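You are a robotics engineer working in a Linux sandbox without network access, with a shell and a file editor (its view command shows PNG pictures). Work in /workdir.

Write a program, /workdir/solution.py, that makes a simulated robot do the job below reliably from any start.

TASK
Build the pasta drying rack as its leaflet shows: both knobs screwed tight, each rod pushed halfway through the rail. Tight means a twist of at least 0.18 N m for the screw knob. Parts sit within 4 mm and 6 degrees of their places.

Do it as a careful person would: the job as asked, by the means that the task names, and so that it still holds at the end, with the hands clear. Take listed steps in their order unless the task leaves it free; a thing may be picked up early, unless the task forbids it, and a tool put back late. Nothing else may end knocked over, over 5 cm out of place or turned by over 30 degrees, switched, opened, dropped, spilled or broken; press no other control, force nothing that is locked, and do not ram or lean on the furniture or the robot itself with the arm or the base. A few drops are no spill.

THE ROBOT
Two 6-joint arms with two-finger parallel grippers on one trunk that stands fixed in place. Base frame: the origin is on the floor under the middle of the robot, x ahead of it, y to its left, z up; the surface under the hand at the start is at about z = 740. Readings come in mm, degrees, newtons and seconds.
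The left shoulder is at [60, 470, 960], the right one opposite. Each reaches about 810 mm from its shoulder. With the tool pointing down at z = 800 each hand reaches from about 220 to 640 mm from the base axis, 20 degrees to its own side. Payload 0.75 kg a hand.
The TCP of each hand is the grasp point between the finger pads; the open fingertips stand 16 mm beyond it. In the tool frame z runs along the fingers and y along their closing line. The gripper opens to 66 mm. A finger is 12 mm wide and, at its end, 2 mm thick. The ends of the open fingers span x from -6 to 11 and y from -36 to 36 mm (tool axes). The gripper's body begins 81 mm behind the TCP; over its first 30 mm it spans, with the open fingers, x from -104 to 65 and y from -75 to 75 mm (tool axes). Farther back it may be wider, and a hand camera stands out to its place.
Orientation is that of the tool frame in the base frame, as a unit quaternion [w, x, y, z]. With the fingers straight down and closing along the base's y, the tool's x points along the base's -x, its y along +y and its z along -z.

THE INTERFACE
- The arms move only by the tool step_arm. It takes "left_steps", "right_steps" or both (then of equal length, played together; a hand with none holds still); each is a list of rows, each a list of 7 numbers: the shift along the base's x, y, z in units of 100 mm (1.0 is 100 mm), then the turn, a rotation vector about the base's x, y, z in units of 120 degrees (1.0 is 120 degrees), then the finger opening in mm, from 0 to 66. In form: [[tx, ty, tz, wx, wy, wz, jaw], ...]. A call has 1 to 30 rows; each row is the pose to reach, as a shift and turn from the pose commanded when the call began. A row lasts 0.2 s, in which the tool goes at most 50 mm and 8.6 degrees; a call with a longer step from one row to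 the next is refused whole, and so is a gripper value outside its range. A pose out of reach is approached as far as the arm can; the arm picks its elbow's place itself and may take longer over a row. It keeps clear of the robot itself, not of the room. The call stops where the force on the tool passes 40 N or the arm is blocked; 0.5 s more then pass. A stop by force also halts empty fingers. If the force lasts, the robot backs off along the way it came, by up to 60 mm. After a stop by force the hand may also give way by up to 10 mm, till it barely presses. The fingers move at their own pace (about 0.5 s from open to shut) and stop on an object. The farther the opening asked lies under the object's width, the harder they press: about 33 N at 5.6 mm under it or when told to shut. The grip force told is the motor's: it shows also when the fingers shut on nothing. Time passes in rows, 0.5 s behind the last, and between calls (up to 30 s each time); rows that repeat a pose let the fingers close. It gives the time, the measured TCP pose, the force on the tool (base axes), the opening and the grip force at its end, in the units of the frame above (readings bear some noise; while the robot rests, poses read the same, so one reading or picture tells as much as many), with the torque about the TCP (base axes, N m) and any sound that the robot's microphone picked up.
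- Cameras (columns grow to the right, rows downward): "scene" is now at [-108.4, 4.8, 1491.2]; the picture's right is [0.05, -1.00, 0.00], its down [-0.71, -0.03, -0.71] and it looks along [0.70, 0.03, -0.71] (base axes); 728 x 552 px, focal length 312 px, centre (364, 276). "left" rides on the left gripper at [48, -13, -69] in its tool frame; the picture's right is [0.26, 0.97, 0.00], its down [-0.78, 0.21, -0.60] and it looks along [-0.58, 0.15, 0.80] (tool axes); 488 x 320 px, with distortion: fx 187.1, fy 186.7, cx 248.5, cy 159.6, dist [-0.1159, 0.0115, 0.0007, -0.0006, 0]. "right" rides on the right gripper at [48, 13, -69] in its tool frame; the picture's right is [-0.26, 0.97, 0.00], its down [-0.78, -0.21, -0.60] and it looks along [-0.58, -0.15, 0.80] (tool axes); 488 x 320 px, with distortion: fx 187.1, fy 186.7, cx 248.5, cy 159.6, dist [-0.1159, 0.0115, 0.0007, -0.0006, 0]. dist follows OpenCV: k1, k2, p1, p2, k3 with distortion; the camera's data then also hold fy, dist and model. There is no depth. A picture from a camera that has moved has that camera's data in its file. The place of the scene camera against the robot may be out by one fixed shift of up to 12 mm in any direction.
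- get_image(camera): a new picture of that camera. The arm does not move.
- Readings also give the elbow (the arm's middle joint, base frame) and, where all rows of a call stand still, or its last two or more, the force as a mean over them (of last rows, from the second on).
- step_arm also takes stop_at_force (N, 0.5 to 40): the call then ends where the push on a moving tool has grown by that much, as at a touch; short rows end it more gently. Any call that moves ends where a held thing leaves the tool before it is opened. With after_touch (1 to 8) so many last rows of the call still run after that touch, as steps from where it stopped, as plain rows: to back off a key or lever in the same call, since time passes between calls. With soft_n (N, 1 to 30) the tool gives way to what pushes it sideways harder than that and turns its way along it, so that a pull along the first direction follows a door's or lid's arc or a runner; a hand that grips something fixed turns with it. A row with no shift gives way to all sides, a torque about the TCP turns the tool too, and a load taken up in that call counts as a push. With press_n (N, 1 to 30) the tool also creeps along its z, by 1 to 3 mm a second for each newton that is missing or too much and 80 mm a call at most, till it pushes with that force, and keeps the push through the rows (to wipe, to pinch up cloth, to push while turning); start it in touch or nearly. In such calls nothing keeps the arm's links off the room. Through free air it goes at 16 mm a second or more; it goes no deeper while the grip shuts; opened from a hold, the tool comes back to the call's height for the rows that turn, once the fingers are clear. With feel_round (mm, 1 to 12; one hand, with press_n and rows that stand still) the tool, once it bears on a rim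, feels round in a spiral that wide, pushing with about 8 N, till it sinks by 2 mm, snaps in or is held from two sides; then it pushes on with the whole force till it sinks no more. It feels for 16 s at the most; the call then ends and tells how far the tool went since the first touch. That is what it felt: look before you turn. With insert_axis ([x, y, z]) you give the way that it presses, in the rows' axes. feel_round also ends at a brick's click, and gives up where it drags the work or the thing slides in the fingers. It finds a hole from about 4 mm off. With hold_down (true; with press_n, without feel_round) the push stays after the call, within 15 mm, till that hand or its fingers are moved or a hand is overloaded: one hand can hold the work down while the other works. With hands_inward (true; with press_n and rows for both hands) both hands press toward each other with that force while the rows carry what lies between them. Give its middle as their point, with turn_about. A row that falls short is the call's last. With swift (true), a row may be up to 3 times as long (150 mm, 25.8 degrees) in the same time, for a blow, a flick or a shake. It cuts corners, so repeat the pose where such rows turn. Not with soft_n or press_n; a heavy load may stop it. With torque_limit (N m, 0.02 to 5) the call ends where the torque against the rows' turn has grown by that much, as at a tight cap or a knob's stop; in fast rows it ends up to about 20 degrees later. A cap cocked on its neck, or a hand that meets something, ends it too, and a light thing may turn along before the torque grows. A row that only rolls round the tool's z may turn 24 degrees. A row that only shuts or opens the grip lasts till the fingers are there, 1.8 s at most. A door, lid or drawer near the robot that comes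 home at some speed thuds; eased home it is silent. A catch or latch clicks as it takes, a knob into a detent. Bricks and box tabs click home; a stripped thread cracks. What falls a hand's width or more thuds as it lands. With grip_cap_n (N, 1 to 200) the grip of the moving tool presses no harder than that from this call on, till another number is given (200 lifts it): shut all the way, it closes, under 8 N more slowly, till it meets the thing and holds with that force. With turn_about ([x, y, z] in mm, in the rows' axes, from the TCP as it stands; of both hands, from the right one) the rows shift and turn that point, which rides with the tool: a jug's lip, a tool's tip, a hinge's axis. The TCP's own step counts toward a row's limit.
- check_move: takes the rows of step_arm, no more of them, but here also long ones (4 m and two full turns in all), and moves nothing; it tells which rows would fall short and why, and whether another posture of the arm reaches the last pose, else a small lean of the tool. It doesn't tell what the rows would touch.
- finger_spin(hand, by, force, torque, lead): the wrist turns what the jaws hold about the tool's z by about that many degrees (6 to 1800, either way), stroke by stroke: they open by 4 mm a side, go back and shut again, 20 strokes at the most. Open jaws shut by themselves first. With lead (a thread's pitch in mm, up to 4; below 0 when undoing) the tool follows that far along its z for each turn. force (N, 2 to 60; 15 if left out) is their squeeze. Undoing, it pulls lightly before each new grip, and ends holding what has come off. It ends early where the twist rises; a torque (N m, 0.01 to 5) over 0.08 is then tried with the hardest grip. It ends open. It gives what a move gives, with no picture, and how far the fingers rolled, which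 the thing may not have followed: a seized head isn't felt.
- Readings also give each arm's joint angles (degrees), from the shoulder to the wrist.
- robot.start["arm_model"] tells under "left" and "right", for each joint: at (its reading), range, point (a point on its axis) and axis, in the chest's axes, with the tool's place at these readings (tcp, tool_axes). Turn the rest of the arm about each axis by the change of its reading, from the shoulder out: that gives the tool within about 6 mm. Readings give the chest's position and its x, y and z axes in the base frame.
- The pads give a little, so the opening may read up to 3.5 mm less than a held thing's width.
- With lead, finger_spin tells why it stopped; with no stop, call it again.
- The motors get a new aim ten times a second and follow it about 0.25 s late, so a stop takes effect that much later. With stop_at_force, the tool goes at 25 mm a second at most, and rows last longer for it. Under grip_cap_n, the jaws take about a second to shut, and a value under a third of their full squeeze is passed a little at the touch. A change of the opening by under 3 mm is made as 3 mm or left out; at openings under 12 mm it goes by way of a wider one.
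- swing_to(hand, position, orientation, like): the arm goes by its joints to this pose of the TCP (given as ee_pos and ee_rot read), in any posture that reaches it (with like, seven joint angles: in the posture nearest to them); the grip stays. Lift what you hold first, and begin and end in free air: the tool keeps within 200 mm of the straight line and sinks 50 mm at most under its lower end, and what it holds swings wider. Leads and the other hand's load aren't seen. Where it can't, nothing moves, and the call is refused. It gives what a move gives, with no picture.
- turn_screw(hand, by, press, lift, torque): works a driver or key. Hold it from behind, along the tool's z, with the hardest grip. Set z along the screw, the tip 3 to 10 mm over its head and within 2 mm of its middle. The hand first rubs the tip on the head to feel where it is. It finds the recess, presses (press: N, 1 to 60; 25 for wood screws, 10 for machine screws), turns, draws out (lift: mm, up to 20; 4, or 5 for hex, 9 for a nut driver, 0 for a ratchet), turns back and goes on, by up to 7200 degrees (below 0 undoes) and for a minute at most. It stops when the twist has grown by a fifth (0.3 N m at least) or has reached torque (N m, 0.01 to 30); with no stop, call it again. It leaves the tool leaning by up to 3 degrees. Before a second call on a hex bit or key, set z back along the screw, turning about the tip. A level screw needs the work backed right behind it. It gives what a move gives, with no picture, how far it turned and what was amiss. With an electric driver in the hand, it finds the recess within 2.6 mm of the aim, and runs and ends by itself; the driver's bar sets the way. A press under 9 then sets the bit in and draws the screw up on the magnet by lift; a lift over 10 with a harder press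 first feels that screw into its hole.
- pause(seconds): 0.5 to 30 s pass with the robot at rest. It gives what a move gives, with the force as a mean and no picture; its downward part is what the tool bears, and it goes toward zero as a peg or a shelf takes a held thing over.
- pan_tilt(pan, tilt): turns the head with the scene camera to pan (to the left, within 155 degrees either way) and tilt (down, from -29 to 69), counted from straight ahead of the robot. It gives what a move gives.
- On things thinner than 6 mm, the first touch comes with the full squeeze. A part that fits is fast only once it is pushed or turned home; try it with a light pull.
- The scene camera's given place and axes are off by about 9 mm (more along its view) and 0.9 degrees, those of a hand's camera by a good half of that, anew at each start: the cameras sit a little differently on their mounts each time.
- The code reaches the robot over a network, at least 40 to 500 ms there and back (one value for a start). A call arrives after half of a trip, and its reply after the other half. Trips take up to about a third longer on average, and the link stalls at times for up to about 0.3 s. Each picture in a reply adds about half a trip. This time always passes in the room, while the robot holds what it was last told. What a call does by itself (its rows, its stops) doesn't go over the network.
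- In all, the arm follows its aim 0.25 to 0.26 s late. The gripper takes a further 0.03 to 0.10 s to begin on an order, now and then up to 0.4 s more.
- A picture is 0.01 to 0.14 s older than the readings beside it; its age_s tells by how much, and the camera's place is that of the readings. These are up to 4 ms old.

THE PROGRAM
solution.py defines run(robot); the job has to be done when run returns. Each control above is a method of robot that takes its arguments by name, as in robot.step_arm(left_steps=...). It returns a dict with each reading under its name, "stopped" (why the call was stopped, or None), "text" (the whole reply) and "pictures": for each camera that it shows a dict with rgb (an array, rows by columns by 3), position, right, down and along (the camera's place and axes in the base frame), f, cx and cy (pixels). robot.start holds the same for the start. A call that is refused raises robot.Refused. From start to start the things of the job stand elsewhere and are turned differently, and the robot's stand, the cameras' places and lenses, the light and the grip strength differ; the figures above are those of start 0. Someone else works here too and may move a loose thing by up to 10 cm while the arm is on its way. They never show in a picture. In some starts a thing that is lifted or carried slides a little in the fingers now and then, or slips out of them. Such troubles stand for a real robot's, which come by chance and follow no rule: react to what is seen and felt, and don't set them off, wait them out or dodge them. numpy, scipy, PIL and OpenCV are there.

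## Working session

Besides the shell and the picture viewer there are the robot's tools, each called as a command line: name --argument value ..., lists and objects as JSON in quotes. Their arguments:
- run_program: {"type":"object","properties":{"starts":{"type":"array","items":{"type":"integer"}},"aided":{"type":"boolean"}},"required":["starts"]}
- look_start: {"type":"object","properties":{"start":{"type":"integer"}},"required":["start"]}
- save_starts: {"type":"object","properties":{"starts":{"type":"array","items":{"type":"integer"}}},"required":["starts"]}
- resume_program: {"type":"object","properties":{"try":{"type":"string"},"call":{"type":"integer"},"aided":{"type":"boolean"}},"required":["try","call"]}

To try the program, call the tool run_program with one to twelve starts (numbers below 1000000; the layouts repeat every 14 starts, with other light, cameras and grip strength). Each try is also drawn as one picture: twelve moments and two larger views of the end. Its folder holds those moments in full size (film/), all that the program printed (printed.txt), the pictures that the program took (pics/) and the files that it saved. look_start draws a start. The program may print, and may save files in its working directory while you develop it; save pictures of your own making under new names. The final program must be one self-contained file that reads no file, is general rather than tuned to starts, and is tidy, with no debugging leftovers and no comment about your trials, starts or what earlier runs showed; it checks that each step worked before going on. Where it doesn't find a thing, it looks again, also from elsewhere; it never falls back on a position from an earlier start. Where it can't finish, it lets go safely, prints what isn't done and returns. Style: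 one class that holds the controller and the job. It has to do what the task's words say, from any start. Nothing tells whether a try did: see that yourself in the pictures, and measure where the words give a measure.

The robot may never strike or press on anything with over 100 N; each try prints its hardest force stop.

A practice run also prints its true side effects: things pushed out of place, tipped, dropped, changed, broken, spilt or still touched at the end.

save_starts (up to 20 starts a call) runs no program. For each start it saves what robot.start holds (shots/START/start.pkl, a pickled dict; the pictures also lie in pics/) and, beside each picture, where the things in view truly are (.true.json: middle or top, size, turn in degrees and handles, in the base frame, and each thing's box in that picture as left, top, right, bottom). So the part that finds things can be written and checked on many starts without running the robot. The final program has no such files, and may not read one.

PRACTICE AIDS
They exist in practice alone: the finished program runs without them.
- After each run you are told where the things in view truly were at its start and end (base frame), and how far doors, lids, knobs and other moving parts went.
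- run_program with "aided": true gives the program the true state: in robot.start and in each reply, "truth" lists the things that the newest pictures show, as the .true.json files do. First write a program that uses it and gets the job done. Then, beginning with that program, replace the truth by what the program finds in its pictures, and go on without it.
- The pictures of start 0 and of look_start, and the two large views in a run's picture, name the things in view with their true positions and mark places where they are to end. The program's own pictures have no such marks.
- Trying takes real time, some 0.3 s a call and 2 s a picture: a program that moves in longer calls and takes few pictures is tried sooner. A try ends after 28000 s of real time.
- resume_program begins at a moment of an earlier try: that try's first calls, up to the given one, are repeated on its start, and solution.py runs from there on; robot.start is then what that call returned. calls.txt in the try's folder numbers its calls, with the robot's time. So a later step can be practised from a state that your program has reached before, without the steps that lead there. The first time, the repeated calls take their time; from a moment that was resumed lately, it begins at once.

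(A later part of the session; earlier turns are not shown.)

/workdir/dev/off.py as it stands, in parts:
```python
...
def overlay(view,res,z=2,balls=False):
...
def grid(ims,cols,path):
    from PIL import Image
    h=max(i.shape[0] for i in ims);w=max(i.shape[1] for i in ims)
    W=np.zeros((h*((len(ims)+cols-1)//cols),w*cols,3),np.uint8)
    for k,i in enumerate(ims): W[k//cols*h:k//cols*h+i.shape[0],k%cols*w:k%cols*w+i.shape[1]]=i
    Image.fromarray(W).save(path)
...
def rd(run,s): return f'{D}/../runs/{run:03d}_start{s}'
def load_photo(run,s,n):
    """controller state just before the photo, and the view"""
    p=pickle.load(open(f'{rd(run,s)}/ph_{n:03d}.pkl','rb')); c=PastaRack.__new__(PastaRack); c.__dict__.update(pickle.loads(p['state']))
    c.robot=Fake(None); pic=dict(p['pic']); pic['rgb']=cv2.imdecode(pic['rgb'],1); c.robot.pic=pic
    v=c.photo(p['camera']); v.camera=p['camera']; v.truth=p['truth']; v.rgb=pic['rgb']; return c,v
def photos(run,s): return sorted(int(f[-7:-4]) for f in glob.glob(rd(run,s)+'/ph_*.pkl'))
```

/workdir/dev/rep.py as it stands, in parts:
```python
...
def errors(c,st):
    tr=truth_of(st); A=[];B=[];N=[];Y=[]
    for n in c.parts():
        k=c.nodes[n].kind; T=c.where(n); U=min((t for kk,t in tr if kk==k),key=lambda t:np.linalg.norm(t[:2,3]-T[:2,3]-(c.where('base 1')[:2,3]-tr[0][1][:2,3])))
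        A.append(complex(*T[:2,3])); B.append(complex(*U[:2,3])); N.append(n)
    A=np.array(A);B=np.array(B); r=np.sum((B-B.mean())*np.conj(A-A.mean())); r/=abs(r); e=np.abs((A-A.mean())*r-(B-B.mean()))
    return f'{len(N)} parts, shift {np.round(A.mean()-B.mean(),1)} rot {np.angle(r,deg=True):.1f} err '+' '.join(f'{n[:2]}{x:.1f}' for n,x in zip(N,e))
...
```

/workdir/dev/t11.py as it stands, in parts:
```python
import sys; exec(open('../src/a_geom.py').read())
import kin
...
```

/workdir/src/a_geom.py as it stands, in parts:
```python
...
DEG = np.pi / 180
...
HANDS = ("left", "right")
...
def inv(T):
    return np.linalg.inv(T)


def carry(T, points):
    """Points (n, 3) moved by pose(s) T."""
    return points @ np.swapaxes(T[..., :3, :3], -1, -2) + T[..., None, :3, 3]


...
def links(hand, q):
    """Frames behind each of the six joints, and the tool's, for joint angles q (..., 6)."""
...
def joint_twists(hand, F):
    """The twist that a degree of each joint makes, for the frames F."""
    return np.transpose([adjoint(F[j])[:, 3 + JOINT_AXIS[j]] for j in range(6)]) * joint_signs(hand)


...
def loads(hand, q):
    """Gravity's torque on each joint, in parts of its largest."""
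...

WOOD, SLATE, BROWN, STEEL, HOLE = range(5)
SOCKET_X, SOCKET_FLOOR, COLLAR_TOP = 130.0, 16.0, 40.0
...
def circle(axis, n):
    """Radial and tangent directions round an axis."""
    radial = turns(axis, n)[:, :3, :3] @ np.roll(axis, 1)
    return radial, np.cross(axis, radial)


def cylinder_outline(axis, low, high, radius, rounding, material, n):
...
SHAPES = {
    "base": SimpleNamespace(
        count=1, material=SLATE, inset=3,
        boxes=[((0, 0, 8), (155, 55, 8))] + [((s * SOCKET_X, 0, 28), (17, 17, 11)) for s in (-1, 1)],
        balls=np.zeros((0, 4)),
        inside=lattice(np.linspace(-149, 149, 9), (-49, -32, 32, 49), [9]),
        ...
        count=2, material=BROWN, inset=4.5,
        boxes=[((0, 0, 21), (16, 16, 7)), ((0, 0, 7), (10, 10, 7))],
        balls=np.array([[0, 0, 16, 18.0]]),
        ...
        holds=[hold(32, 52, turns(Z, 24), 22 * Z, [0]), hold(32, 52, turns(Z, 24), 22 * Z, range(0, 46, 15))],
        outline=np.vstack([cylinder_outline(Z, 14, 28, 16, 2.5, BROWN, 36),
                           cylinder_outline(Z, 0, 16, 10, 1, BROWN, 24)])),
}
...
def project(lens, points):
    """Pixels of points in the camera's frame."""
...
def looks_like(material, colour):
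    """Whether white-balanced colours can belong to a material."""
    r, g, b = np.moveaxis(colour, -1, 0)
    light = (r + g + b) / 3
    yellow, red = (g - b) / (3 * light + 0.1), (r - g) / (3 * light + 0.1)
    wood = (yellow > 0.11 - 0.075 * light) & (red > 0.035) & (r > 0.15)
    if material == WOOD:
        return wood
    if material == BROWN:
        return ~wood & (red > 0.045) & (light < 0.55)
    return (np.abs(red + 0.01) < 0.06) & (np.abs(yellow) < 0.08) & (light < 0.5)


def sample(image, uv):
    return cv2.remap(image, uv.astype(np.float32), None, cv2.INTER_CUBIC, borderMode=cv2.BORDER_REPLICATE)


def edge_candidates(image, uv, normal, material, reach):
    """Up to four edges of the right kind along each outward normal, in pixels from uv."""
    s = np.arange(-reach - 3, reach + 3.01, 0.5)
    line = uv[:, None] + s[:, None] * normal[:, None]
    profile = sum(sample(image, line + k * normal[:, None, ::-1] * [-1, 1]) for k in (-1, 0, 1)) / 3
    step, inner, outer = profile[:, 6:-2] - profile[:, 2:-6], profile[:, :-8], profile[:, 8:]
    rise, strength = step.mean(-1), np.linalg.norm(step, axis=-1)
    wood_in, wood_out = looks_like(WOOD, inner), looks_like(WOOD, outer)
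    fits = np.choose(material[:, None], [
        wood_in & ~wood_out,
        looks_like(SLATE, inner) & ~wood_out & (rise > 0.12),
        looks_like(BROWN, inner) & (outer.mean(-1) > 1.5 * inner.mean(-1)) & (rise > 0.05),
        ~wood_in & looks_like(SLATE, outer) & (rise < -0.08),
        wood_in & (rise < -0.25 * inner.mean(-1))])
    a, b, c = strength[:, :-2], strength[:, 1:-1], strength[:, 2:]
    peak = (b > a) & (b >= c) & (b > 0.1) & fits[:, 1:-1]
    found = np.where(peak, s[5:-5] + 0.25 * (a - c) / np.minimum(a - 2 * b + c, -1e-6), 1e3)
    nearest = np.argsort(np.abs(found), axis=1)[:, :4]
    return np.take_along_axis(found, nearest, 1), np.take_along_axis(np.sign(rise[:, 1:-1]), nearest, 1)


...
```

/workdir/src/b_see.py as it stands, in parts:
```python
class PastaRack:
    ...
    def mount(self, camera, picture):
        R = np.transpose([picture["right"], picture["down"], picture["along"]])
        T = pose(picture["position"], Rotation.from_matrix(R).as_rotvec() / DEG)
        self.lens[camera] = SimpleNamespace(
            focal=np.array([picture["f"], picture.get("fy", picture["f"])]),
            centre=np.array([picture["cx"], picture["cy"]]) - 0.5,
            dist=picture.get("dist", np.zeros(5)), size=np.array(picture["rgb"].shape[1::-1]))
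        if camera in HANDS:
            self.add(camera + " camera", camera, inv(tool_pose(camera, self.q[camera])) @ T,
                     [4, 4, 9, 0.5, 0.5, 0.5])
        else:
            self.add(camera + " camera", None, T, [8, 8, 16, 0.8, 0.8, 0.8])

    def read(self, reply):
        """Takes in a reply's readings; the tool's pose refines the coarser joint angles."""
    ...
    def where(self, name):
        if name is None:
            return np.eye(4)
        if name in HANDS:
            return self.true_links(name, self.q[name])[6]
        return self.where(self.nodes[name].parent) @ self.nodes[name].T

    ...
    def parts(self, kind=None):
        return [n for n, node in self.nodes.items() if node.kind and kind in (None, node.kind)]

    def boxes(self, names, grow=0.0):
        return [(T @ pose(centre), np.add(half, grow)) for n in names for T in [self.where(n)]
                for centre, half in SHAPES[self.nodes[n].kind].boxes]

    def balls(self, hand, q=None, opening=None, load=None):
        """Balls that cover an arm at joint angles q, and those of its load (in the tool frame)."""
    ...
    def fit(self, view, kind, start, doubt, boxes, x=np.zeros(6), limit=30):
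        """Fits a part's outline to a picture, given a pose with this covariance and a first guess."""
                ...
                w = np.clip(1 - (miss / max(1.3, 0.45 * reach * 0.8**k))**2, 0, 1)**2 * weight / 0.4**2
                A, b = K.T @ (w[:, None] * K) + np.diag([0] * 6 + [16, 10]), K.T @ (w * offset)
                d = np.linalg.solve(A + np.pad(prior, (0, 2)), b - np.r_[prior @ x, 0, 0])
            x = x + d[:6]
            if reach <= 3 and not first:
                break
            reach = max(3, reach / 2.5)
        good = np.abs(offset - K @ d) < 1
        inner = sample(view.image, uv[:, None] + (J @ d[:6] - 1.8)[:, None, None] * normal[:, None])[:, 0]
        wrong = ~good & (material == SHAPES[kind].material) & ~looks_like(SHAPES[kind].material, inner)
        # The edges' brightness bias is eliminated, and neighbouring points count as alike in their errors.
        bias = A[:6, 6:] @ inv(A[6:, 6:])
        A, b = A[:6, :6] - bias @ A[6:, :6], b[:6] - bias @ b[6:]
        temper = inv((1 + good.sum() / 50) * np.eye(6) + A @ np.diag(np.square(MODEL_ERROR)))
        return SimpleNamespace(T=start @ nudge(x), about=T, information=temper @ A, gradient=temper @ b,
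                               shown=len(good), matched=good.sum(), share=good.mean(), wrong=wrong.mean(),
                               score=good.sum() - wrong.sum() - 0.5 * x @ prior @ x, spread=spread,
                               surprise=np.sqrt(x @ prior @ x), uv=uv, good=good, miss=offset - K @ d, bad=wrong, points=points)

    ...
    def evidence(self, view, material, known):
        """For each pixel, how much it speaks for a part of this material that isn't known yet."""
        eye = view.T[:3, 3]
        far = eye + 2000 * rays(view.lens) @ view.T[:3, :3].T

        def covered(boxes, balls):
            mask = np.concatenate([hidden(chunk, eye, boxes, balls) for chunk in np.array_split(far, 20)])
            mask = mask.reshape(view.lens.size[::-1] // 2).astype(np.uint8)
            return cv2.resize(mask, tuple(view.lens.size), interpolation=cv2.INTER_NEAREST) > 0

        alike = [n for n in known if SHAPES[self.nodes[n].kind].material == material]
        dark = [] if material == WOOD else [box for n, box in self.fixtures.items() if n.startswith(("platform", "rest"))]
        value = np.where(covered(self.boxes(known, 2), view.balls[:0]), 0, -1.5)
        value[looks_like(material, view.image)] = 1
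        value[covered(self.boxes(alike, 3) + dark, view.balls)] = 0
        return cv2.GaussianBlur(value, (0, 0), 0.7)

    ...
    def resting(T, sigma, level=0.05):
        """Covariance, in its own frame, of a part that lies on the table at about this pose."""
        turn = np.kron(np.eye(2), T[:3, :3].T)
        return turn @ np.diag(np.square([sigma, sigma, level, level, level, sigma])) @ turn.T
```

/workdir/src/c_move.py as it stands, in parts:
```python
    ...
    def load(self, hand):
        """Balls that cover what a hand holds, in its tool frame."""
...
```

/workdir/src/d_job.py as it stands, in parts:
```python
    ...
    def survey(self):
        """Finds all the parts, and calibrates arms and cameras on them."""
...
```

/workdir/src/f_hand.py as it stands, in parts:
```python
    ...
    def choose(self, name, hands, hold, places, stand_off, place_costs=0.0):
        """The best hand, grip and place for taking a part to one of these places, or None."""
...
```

View /workdir/dev/m.png

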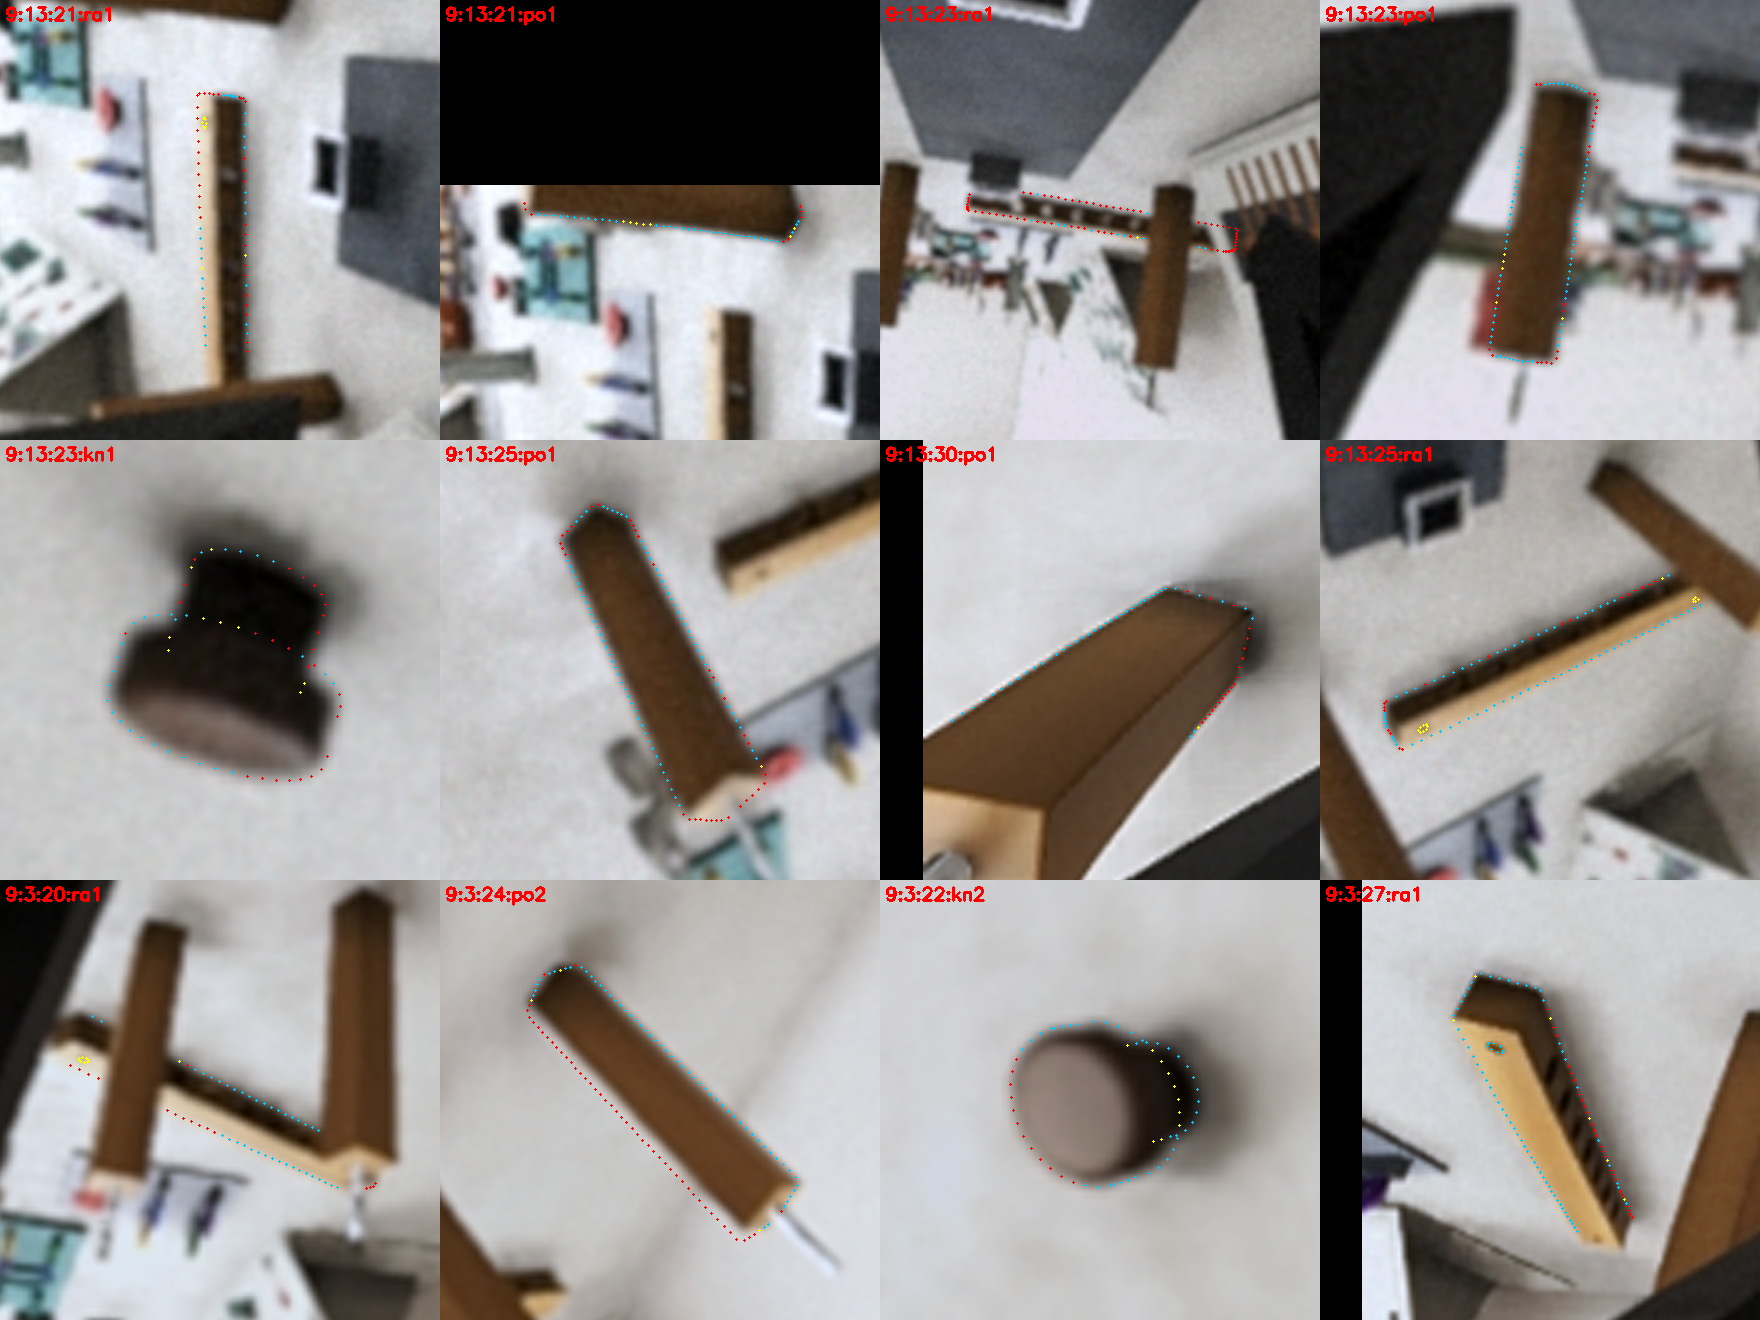

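```bash
cd /workdir && python3 - <<'E'
p='src/a_geom.py'; s=open(p).read()
s=s.replace('''        wood_in & ~wood_out,
''','''        (wood_in | (warm_in > 0.06) & (warm_out < 0.035)) & ~wood_out,
''')
s=s.replace('''        looks_like(BROWN, inner) & (outer.mean(-1) > 1.5 * inner.mean(-1)) & (rise > 0.05),
''','''        ~wood_in & ((warm_in > 0.03) | (inner.mean(-1) < 0.15)) & (rise > 0.05 + 0.15 * inner.mean(-1)),
''')
s=s.replace('''    fits = np.choose(''','''    warm_in, warm_out = ((c[..., 0] - c[..., 2]) / (c.sum(-1) + 0.1) for c in (inner, outer))
    fits = np.choose(''')
open(p,'w').write(s)
p='src/b_see.py'; s=open(p).read()
i=s.index("        inner = sample("); j=s.index("        # The edges' brightness")
s=s[:i]+'''        across = (J @ d[:6])[:, None, None] + np.array([[-2.0], [2.0]])
        inner, outer = sample(view.image, uv[:, None] + across * normal[:, None]).transpose(1, 0, 2)
        wrong = (~good & (material == SHAPES[kind].material) & ~looks_like(SHAPES[kind].material, inner)
                 & (np.linalg.norm(inner - outer, axis=1) < 0.3 * outer.mean(1)) & (inner.mean(1) > 0.3))
'''+s[j:]
open(p,'w').write(s)
E
cd dev; export OMP_NUM_THREADS=1; (python3 rep.py 1 9:3 > o1 2>&1 &  python3 rep.py 1 9:13 > o2 2>&1; wait); cat o1 o2
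cat > t20.py <<'E'
from off import *
from scipy.optimize import minimize
data=[]
for run,s in ((9,0),(9,3),(9,5),(9,13),(8,0),(8,7),(8,11)):
    for n in photos(run,s):
        f=f'{rd(run,s)}/fit_{n:03d}.pkl'
        if not os.path.exists(f): continue
        T,b,res=pickle.load(open(f,'rb'))
        for k in ('knob 1','knob 2'):
            if k in res and res[k].matched>25:
                c,v=load_photo(run,s,n)
                if c.nodes[k].parent is None and np.linalg.norm(res[k].T[:3,3]-T[:3,3])<300: v.T=T; data.append((c,v,res[k].T,k))
print(len(data))
def cost(p,show=False):
    SHAPES['knob'].outline=np.vstack([cylinder_outline(Z,p[1],p[4],p[0],p[2],BROWN,36),cylinder_outline(Z,0,p[1]+1,p[3],p[5],BROWN,24)])
    SHAPES['knob'].boxes=[((0,0,(p[1]+28)/2),(16,16,(28-p[1])/2)),((0,0,p[1]/2),(10,10,p[1]/2))]
    tot=[];ims=[]
    for c,v,T,k in data:
        c.rng=np.random.default_rng(0); f=c.fit(v,'knob',T,c.resting(T,1.5,.3),[])
        tot.append(np.minimum(f.miss**2,1).mean())
        if show:
            im=overlay(v,{k:f},5); ce=(f.uv.mean(0)*5).astype(int); ims.append(np.pad(im,((150,150),(150,150),(0,0)))[ce[1]:ce[1]+300,ce[0]:ce[0]+300])
    if show: grid(ims[:24],6,'m.png')
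    return np.mean(tot)
p=np.array([16,14,2.5,10,28,1.]); best=cost(p); print(best)
for st in (1,.5,.5,.25):
    for i in range(6):
        for sg in (1,-1):
            while True:
                q=p.copy(); q[i]+=sg*st
                if q[5]<0: break
                x=cost(q)
                if x<best-1e-4: p,best=q,x
                else: break
    print(p,best)
cost(p,True)
E
python3 t20.py
```

```text
 #9 l [ -6.7  -0.3 -13.3   1.7   1.6  -3.2] ba1:205/221w0s2
 #14 r [-2.9  1.7 -8.7 -0.2  4.2 -2.9] ba1:173/208w0s2
 #16 r [ 0.5  2.7  8.3 -0.8 -0.8 -0.9] ba1:186/226w1s2
 #18 s [-0.4 -0.6 -0.5 -0.1  0.  -0.1] ba1:198/220w0s1
 #20 l [-6.4  0.2 -4.6  1.6  0.2  0.1] ba1:181/220w1s2 ra1:51/67w4s0 po1:92/106w3s2 po2:93/106w0s2
 #22 l [-5.1  1.4  0.   0.   0.3  0.3] ba1:150/180w1s2 kn1:24/27w0s2 kn2:51/62w0s1
 #24 l [-4.3  0.3 -0.2 -0.1  0.4 -0.2] ba1:158/193w0s2 ra1:68/89w0s1 po1:90/106w0s1 po2:106/107w0s1
 #27 r [ 2.8 -1.3  0.7  0.5 -0.6 -0.5] ba1:173/211w0s2 ra1:70/97w0s1 po1:56/56w0s0 kn1:26/31w0s1 kn2:48/61w0s3
 #29 r [ 2.7 -0.7 -0.1 -0.  -0.2  0.1] ba1:170/205w1s1 po1:24/24w0s1
 #31 r [-0.8 -0.2  0.8 -0.4 -0.1 -0.1] ba1:126/177w0s2 po2:43/43w0s1
9:3 13s 13 parts, shift (4-1.5j) rot -0.2 err ba0.8 ra1.4 po0.7 po0.8 ro0.9 ro1.1 ro1.1 ro0.9 ro0.6 ro0.6 ro0.9 kn1.0 kn1.6
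     left [-0.2  0.2 -0.2  0.3 -0.1  3.8] [ 2. -2. -1.]
     right [-0.6  0.2 -0.6  1.7 -1.  -5.8] [-2. -2.  1.]
 #9 l [-10.4   0.8   8.8  -0.5   1.6  -3.3] ba1:164/200w4s2
 #11 l [ 4.   0.7  3.1 -0.6  0.1  0.2] ba1:193/220w0s1
 #15 r [10.2  1.5  9.2 -1.2  2.5  2. ] ba1:186/219w3s2
 #17 r [-1.1  0.1  2.7 -0.3 -1.1  0.1] ba1:184/206w0s1
 #19 s [ 0.   0.3  2.   0.  -0.   0. ] ba1:163/230w0s1
 #21 l [ 0.5  1.7 -2.8 -0.3 -0.6 -0.3] ba1:161/220w0s1 ra1:37/70w17s3! po1:44/50w0s2 po2:17/21w0s1
 #23 l [-1.1 -2.7  2.4 -0.4  0.1 -0.2] ba1:129/149w0s3 ra1:45/75w8s1 po1:89/98w0s2 po2:97/108w0s2 kn1:56/66w0s3
 #25 l [-0.1 -1.3 -1.9 -0.5  0.2  0.2] ba1:198/219w0s1 ra1:77/98w1s3 po1:96/106w4s2 po2:81/92w0s1
 #28 r [ 2.4  5.1 -1.4 -0.1  0.3  0. ] ba1:193/217w0s1 ra1:13/15w0s4 po2:90/94w0s4
 #30 r [-1.5  1.9  4.7  0.1 -0.1 -0.1] ba1:187/209w0s4 ra1:49/50w0s1 po1:60/64w0s3 po2:106/106w0s3
 #32 r [-1.8  1.5  0.7 -0.1 -0.2 -0. ] ba1:176/214w0s2 ra1:69/78w0s1 po1:21/23w0s2 po2:103/106w0s1
9:13 16s 12 parts, shift (8.3+0.6j) rot -0.6 err ba0.5 ra3.1 po2.4 po1.2 ro0.5 ro1.8 ro0.6 ro0.4 ro1.8 ro1.1 ro1.4 kn0.3
     left [-0.3 -0.1  0.1 -0.3 -0.3  2.5] [ 5. -3. -1.]
     right [ 0.4  0.3  0.   0.1 -3.2  0.8] [ 2. -3.  1.]
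7
0.3141296718599666
[15.  16.   2.5 10.  28.   1. ] 0.2615050783183594
[15.  16.5  2.5 10.  28.   1.5] 0.2598733359097839
[15.  16.5  2.5 10.  28.   1.5] 0.2598733359097839
[15.  16.5  2.5 10.  28.   1.5] 0.2598733359097839
```

View /workdir/dev/m.png

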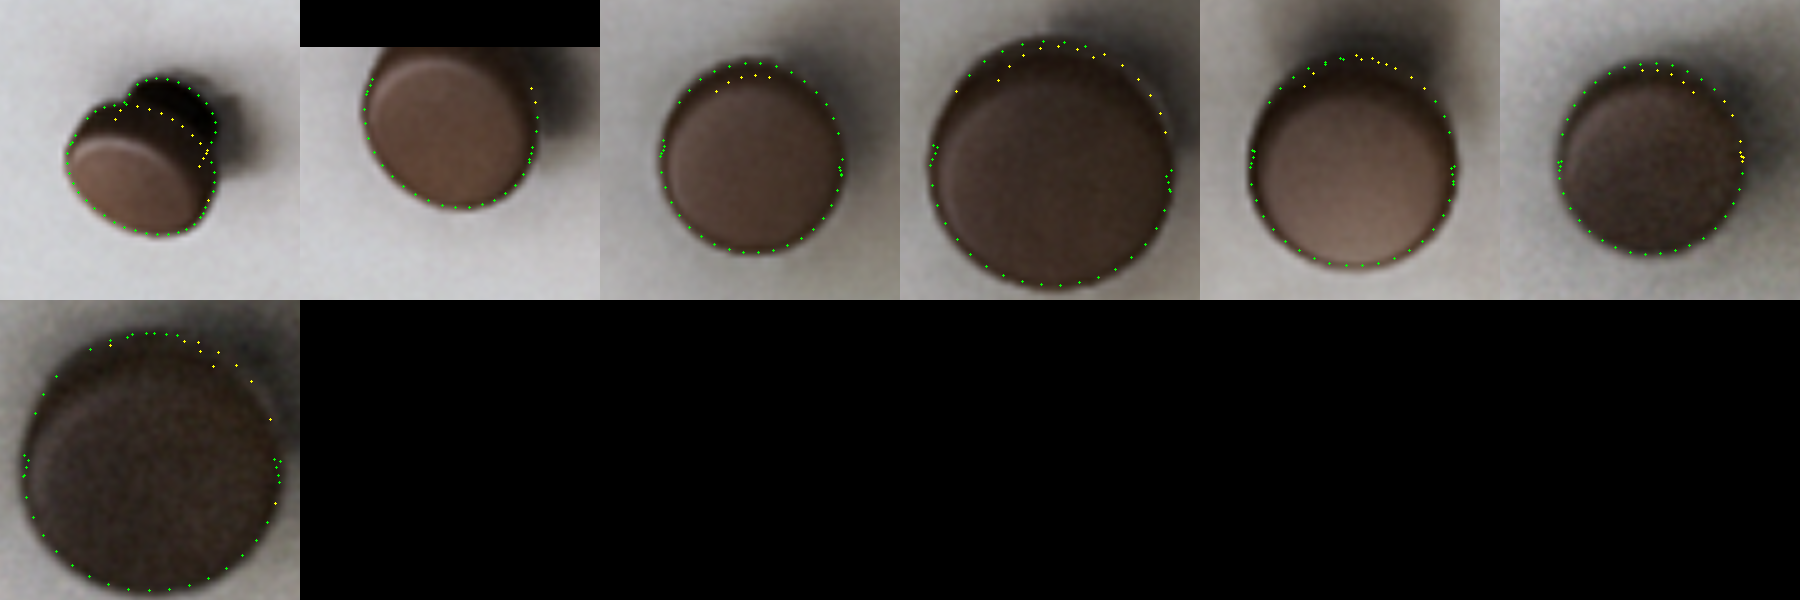

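```bash
cd /workdir && python3 - <<'E'
p='src/a_geom.py'; s=open(p).read()
s=s.replace("boxes=[((0, 0, 21), (16, 16, 7)), ((0, 0, 7), (10, 10, 7))],","boxes=[((0, 0, 22), (16, 16, 6)), ((0, 0, 8), (10, 10, 8))],")
s=s.replace("cylinder_outline(Z, 14, 28, 16, 2.5, BROWN, 36),","cylinder_outline(Z, 16, 28, 15.4, 2.5, BROWN, 36),").replace("cylinder_outline(Z, 0, 16, 10, 1, BROWN, 24)","cylinder_outline(Z, 0, 17, 10, 1.3, BROWN, 24)")
open(p,'w').write(s)
p='src/b_see.py'; s=open(p).read()
s=s.replace('''size=np.array(picture["rgb"].shape[1::-1]))''','''size=np.array(picture["rgb"].shape[1::-1]),
            noise=1 if camera in HANDS else 3)''')
s=s.replace("temper = inv((1 + good.sum() / 50) * np.eye(6)","temper = inv((1 + good.sum() / 50) * view.lens.noise**2 * np.eye(6)")
open(p,'w').write(s)
E
cd dev; cat > t21.py <<'E'
from rep import *
class R2(Rep):
    def search(s,kind,views,count,lies):
        if kind=='knob':
            ims=[]
            for v in views:
                e=s.evidence(v,BROWN,s.parts()); uv=project(v.lens,carry(inv(v.T),np.array([[318,-178,760.]])))[0]
                im=np.clip(v.image*200,0,255).astype(np.uint8); ee=np.clip(e*80+128,0,255).astype(np.uint8)[...,None].repeat(3,2)
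                for a in (im,ee):
                    u,w=np.clip(uv.astype(int),0,v.lens.size); ims.append(cv2.resize(np.pad(a,((30,30),(30,30),(0,0)))[w:w+60,u:u+60],None,fx=4,fy=4,interpolation=0))
            grid(ims,6,'m.png')
        return super().search(kind,views,count,lies)
c=R2(9,13,1); c.survey(); print(errors(c,13))
E
python3 t21.py
```

```text
 #9 l [-10.    0.5   8.3  -0.5   1.5  -3.1] ba1:164/200w4s2
 #11 l [ 4.   0.7  3.2 -0.6  0.2  0.2] ba1:193/220w0s1
 #15 r [ 9.9  1.2  8.4 -1.2  2.4  2.1] ba1:186/219w3s1
 #17 r [-0.9  0.5  3.  -0.3 -1.   0.2] ba1:184/206w0s1
 #19 s [-0.8  0.2 13.4  0.  -0.1  0.1] ba1:188/230w3s2
 #21 l [ 0.2  1.5 -1.5 -0.3 -0.7 -0.2] ba1:161/220w0s1 ra1:52/72w11s1 po1:45/52w2s1 po2:18/22w0s0
 #23 l [-1.  -2.8 -0.4 -0.3  0.2 -0. ] ba1:130/149w0s2 ra1:49/83w8s1 po1:89/100w0s2 po2:97/108w0s1 kn1:57/67w0s2
 #25 l [ 1.2 -1.1 -1.5 -0.  -0.1  0.1] ba1:198/219w0s1 ra1:88/102w0s1 po1:96/106w4s0 po2:76/87w0s1
 #28 r [ 1.9  3.7  1.7 -0.   0.4  0.1] ba1:193/217w0s1 ra1:13/15w0s2! po2:101/102w0s1
 #30 r [-0.3 -0.3  1.2 -0.  -0.1 -0.1] ba1:188/209w0s2 ra1:48/49w0s0 po1:55/60w0s1 po2:106/106w0s1
 #32 r [-0.5  0.3  0.5 -0.2 -0.3 -0.1] ba1:175/214w0s2 ra1:68/77w0s1 po1:20/22w0s0 po2:103/106w0s1
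12 parts, shift (4+3.5j) rot -0.6 err ba0.3 ra1.2 po1.0 po1.0 ro0.6 ro0.7 ro1.2 ro0.6 ro0.4 ro4.0 ro1.4 kn2.0
```

View /workdir/dev/m.png

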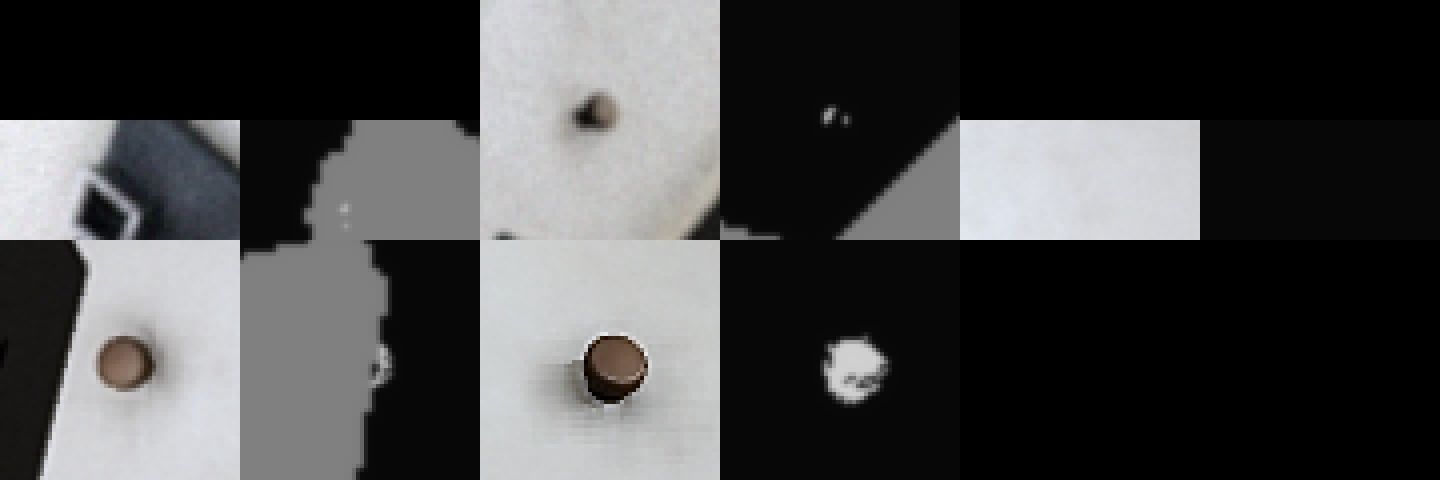

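```bash
cd /workdir && python3 - <<'E'
p='src/a_geom.py'; s=open(p).read()
s=s.replace("return ~wood & (red > 0.045) & (light < 0.55)","return (red > 0.03) & (yellow < 0.12 - 0.09 * light) & (light < 0.75)")
s=s.replace('''    return (np.abs(red + 0.01)''','''    if material == BARE:
        return (np.abs(red) < 0.025) & (np.abs(yellow) < 0.035) & (light > 0.6)
    return (np.abs(red + 0.01)''')
s=s.replace("WOOD, SLATE, BROWN, STEEL, HOLE = range(5)","WOOD, SLATE, BROWN, STEEL, HOLE, BARE = range(6)")
s=s.replace('''    wood = (yellow > 0.11 - 0.075 * light) & (red > 0.035) & (r > 0.15)
    if material == WOOD:
        return wood
''','''    if material == WOOD:
        return (yellow > 0.11 - 0.075 * light) & (red > 0.035) & (r > 0.15)
''')
s=s.replace("~wood_in & ((warm_in > 0.03) | (inner.mean(-1) < 0.15))","((warm_in > 0.03) | (inner.mean(-1) < 0.15))")
open(p,'w').write(s)
p='src/b_see.py'; s=open(p).read()
s=s.replace('''alike = [n for n in known if SHAPES[self.nodes[n].kind].material == material]''','''alike = [n for n in known if SHAPES[self.nodes[n].kind].material != SLATE]''')
s=s.replace('''        value = np.where(covered(self.boxes(known, 2), view.balls[:0]), 0, -1.5)
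''','''        value = np.where(looks_like(BARE, view.image), -1.5, -0.3)
        value[covered(self.boxes(known, 2), view.balls[:0])] = 0
''')
open(p,'w').write(s)
E
cd dev; export OMP_NUM_THREADS=1; (python3 rep.py 0 9:3 9:0 8:7 > o1 2>&1 &  python3 rep.py 0 9:13 9:5 8:11 > o2 2>&1; wait); cat o1 o2 | grep parts
cat > fr.py <<'E'
from off import *
import sys
M=[]
for f in sorted(glob.glob(D+'/../runs/*/moves.pkl')):
    if int(f.split('/')[-2][:3])>=int(sys.argv[1]): M+=[(f.split('/')[-2],)+m for m in pickle.load(open(f,'rb')) if len(m)>7]
print(len(M))
run=np.array([m[0] for m in M]); hand=np.array([m[1] for m in M]); q0,goal,q,aim,head=(np.array([m[k] for m in M]) for k in (2,3,4,5,6)); free=np.array([m[7] for m in M]); W=np.array([m[8] for m in M])
ok=np.abs(q-goal).max(1)<6; L=np.array([loads(h,x) for h,x in zip(hand,q)]); e=q-aim
tau=np.array([np.r_[w[:3],DEG*(np.cross(links(h,x)[6,:3,3],w[:3])+1000*w[3:])]@joint_twists(h,links(h,x))/DEG/1000 for h,x,w in zip(hand,q,W)])
import matplotlib; matplotlib.use('Agg'); import matplotlib.pyplot as plt
fig,ax=plt.subplots(3,6,figsize=(19,10))
for j in range(6):
    for hd,c in ((0,'b'),(1,'r')):
        for fr,mk in ((1,'.'),(0,'x')):
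            k=ok&(head[:,j]==hd)&(free==fr); ax[0,j].plot(L[k,j] if j not in(0,5) else q[k,j],e[k,j],c+mk,ms=4); ax[1,j].plot(e[k,j],tau[k,j],c+mk,ms=4);ax[2,j].plot(L[k,j] if j not in(0,5) else q[k,j],tau[k,j],c+mk,ms=4)
    ax[0,j].set_title(f'J{j+1} e vs load'); ax[1,j].set_title('tau vs e'); ax[2,j].set_title('tau vs load')
    for a in ax[:,j]: a.grid()
plt.tight_layout(); plt.savefig('m.png',dpi=90)
E
python3 fr.py 9
```

```text
9:3 13s 13 parts, shift (1.7-3.3j) rot 0.1 err ba0.7 ra1.7 po0.5 po0.7 ro0.6 ro0.9 ro1.0 ro0.9 ro0.7 ro0.8 ro1.1 kn1.0 kn1.6
9:0 16s 11 parts, shift (-2.1+1.1j) rot -0.2 err ba0.5 ra0.4 po0.6 po0.7 ro0.2 ro0.6 ro1.0 ro1.1 ro0.8 kn0.7 kn0.5
8:7 17s 13 parts, shift (0.7-0.8j) rot 0.4 err ba1.2 ra0.8 po0.4 po0.1 ro0.2 ro1.1 ro0.5 ro0.2 ro0.3 ro0.8 ro0.5 kn0.8 kn0.3
9:13 16s 12 parts, shift (5+0.8j) rot -0.5 err ba0.1 ra0.9 po0.7 po0.9 ro0.3 ro0.5 ro1.4 ro0.5 ro0.9 ro0.8 kn1.8 kn0.7
9:5 17s 13 parts, shift (-5.3-1.1j) rot -0.1 err ba0.6 ra0.8 po0.8 po0.8 ro0.6 ro0.2 ro0.4 ro0.3 ro0.5 ro0.1 ro0.3 kn0.6 kn0.1
8:11 17s 13 parts, shift (-2.2+2.4j) rot 0.1 err ba0.3 ra0.3 po0.2 po0.6 ro0.7 ro0.4 ro0.7 ro0.7 ro0.8 ro0.2 ro1.0 kn0.8 kn1.0
136Traceback (most recent call last):
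  File "/workdir/dev/fr.py", line 10, in <module>
    import matplotlib; matplotlib.use('Agg'); import matplotlib.pyplot as plt
    ^^^^^^^^^^^^^^^^^
ModuleNotFoundError: No module named 'matplotlib'
```

```bash
cd /workdir/dev && cat >> off.py <<'E'
def scatter(series,title,w=320,h=300):
    im=np.full((h,w,3),255,np.uint8); xs=np.concatenate([s[0] for s in series]); ys=np.concatenate([s[1] for s in series])
    (x0,x1),(y0,y1)=np.percentile(xs,[0,100])+[-1e-6,1e-6],np.percentile(ys,[0.5,99.5])+[-1e-6,1e-6]
    fx=lambda x:int(35+(x-x0)/(x1-x0)*(w-45)); fy=lambda y:int(h-20-(y-y0)/(y1-y0)*(h-45))
    for lo,hi,ax in ((x0,x1,0),(y0,y1,1)):
        st=min(s for s in (.01,.02,.05,.1,.2,.5,1,2,5,10,20,50,100,200,1e9) if (hi-lo)/s<7)
        for t in np.arange(np.ceil(lo/st)*st,hi,st):
            if ax: cv2.line(im,(35,fy(t)),(w,fy(t)),(210,)*3); cv2.putText(im,f'{t:.3g}' if abs(t)>1e-9 else '0',(0,fy(t)+4),0,.38,(0,0,0))
            else: cv2.line(im,(fx(t),20),(fx(t),h-20),(210,)*3); cv2.putText(im,f'{t:.3g}' if abs(t)>1e-9 else '0',(fx(t)-10,h-5),0,.38,(0,0,0))
    for x,y,c in series:
        for a,b in zip(x,y): cv2.circle(im,(fx(a),fy(b)),2,c,-1)
    cv2.putText(im,title,(60,14),0,.45,(0,0,0)); return im
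E
python3 - <<'E'
s=open('fr.py').read(); i=s.index('import matplotlib')
s=s[:i]+'''
if len(sys.argv)<3:
    ims=[]
    for row in range(3):
        for j in range(6):
            x=L[:,j] if j not in (0,5) else q[:,j]; a,b=[(x,e[:,j]),(e[:,j],tau[:,j]),(x,tau[:,j])][row]
            ims.append(scatter([(a[k],b[k],c) for hd,fr,c in ((0,1,(0,0,255)),(1,1,(255,0,0)),(0,0,(0,200,255)),(1,0,(255,180,0))) for k in [ok&(head[:,j]==hd)&(free==fr)]],f'J{j+1} '+['e vs load','tau vs e','tau vs load'][row]))
    grid(ims,6,'m.png')
'''
open('fr.py','w').write(s)
E
python3 fr.py 9
```

```text
136
```

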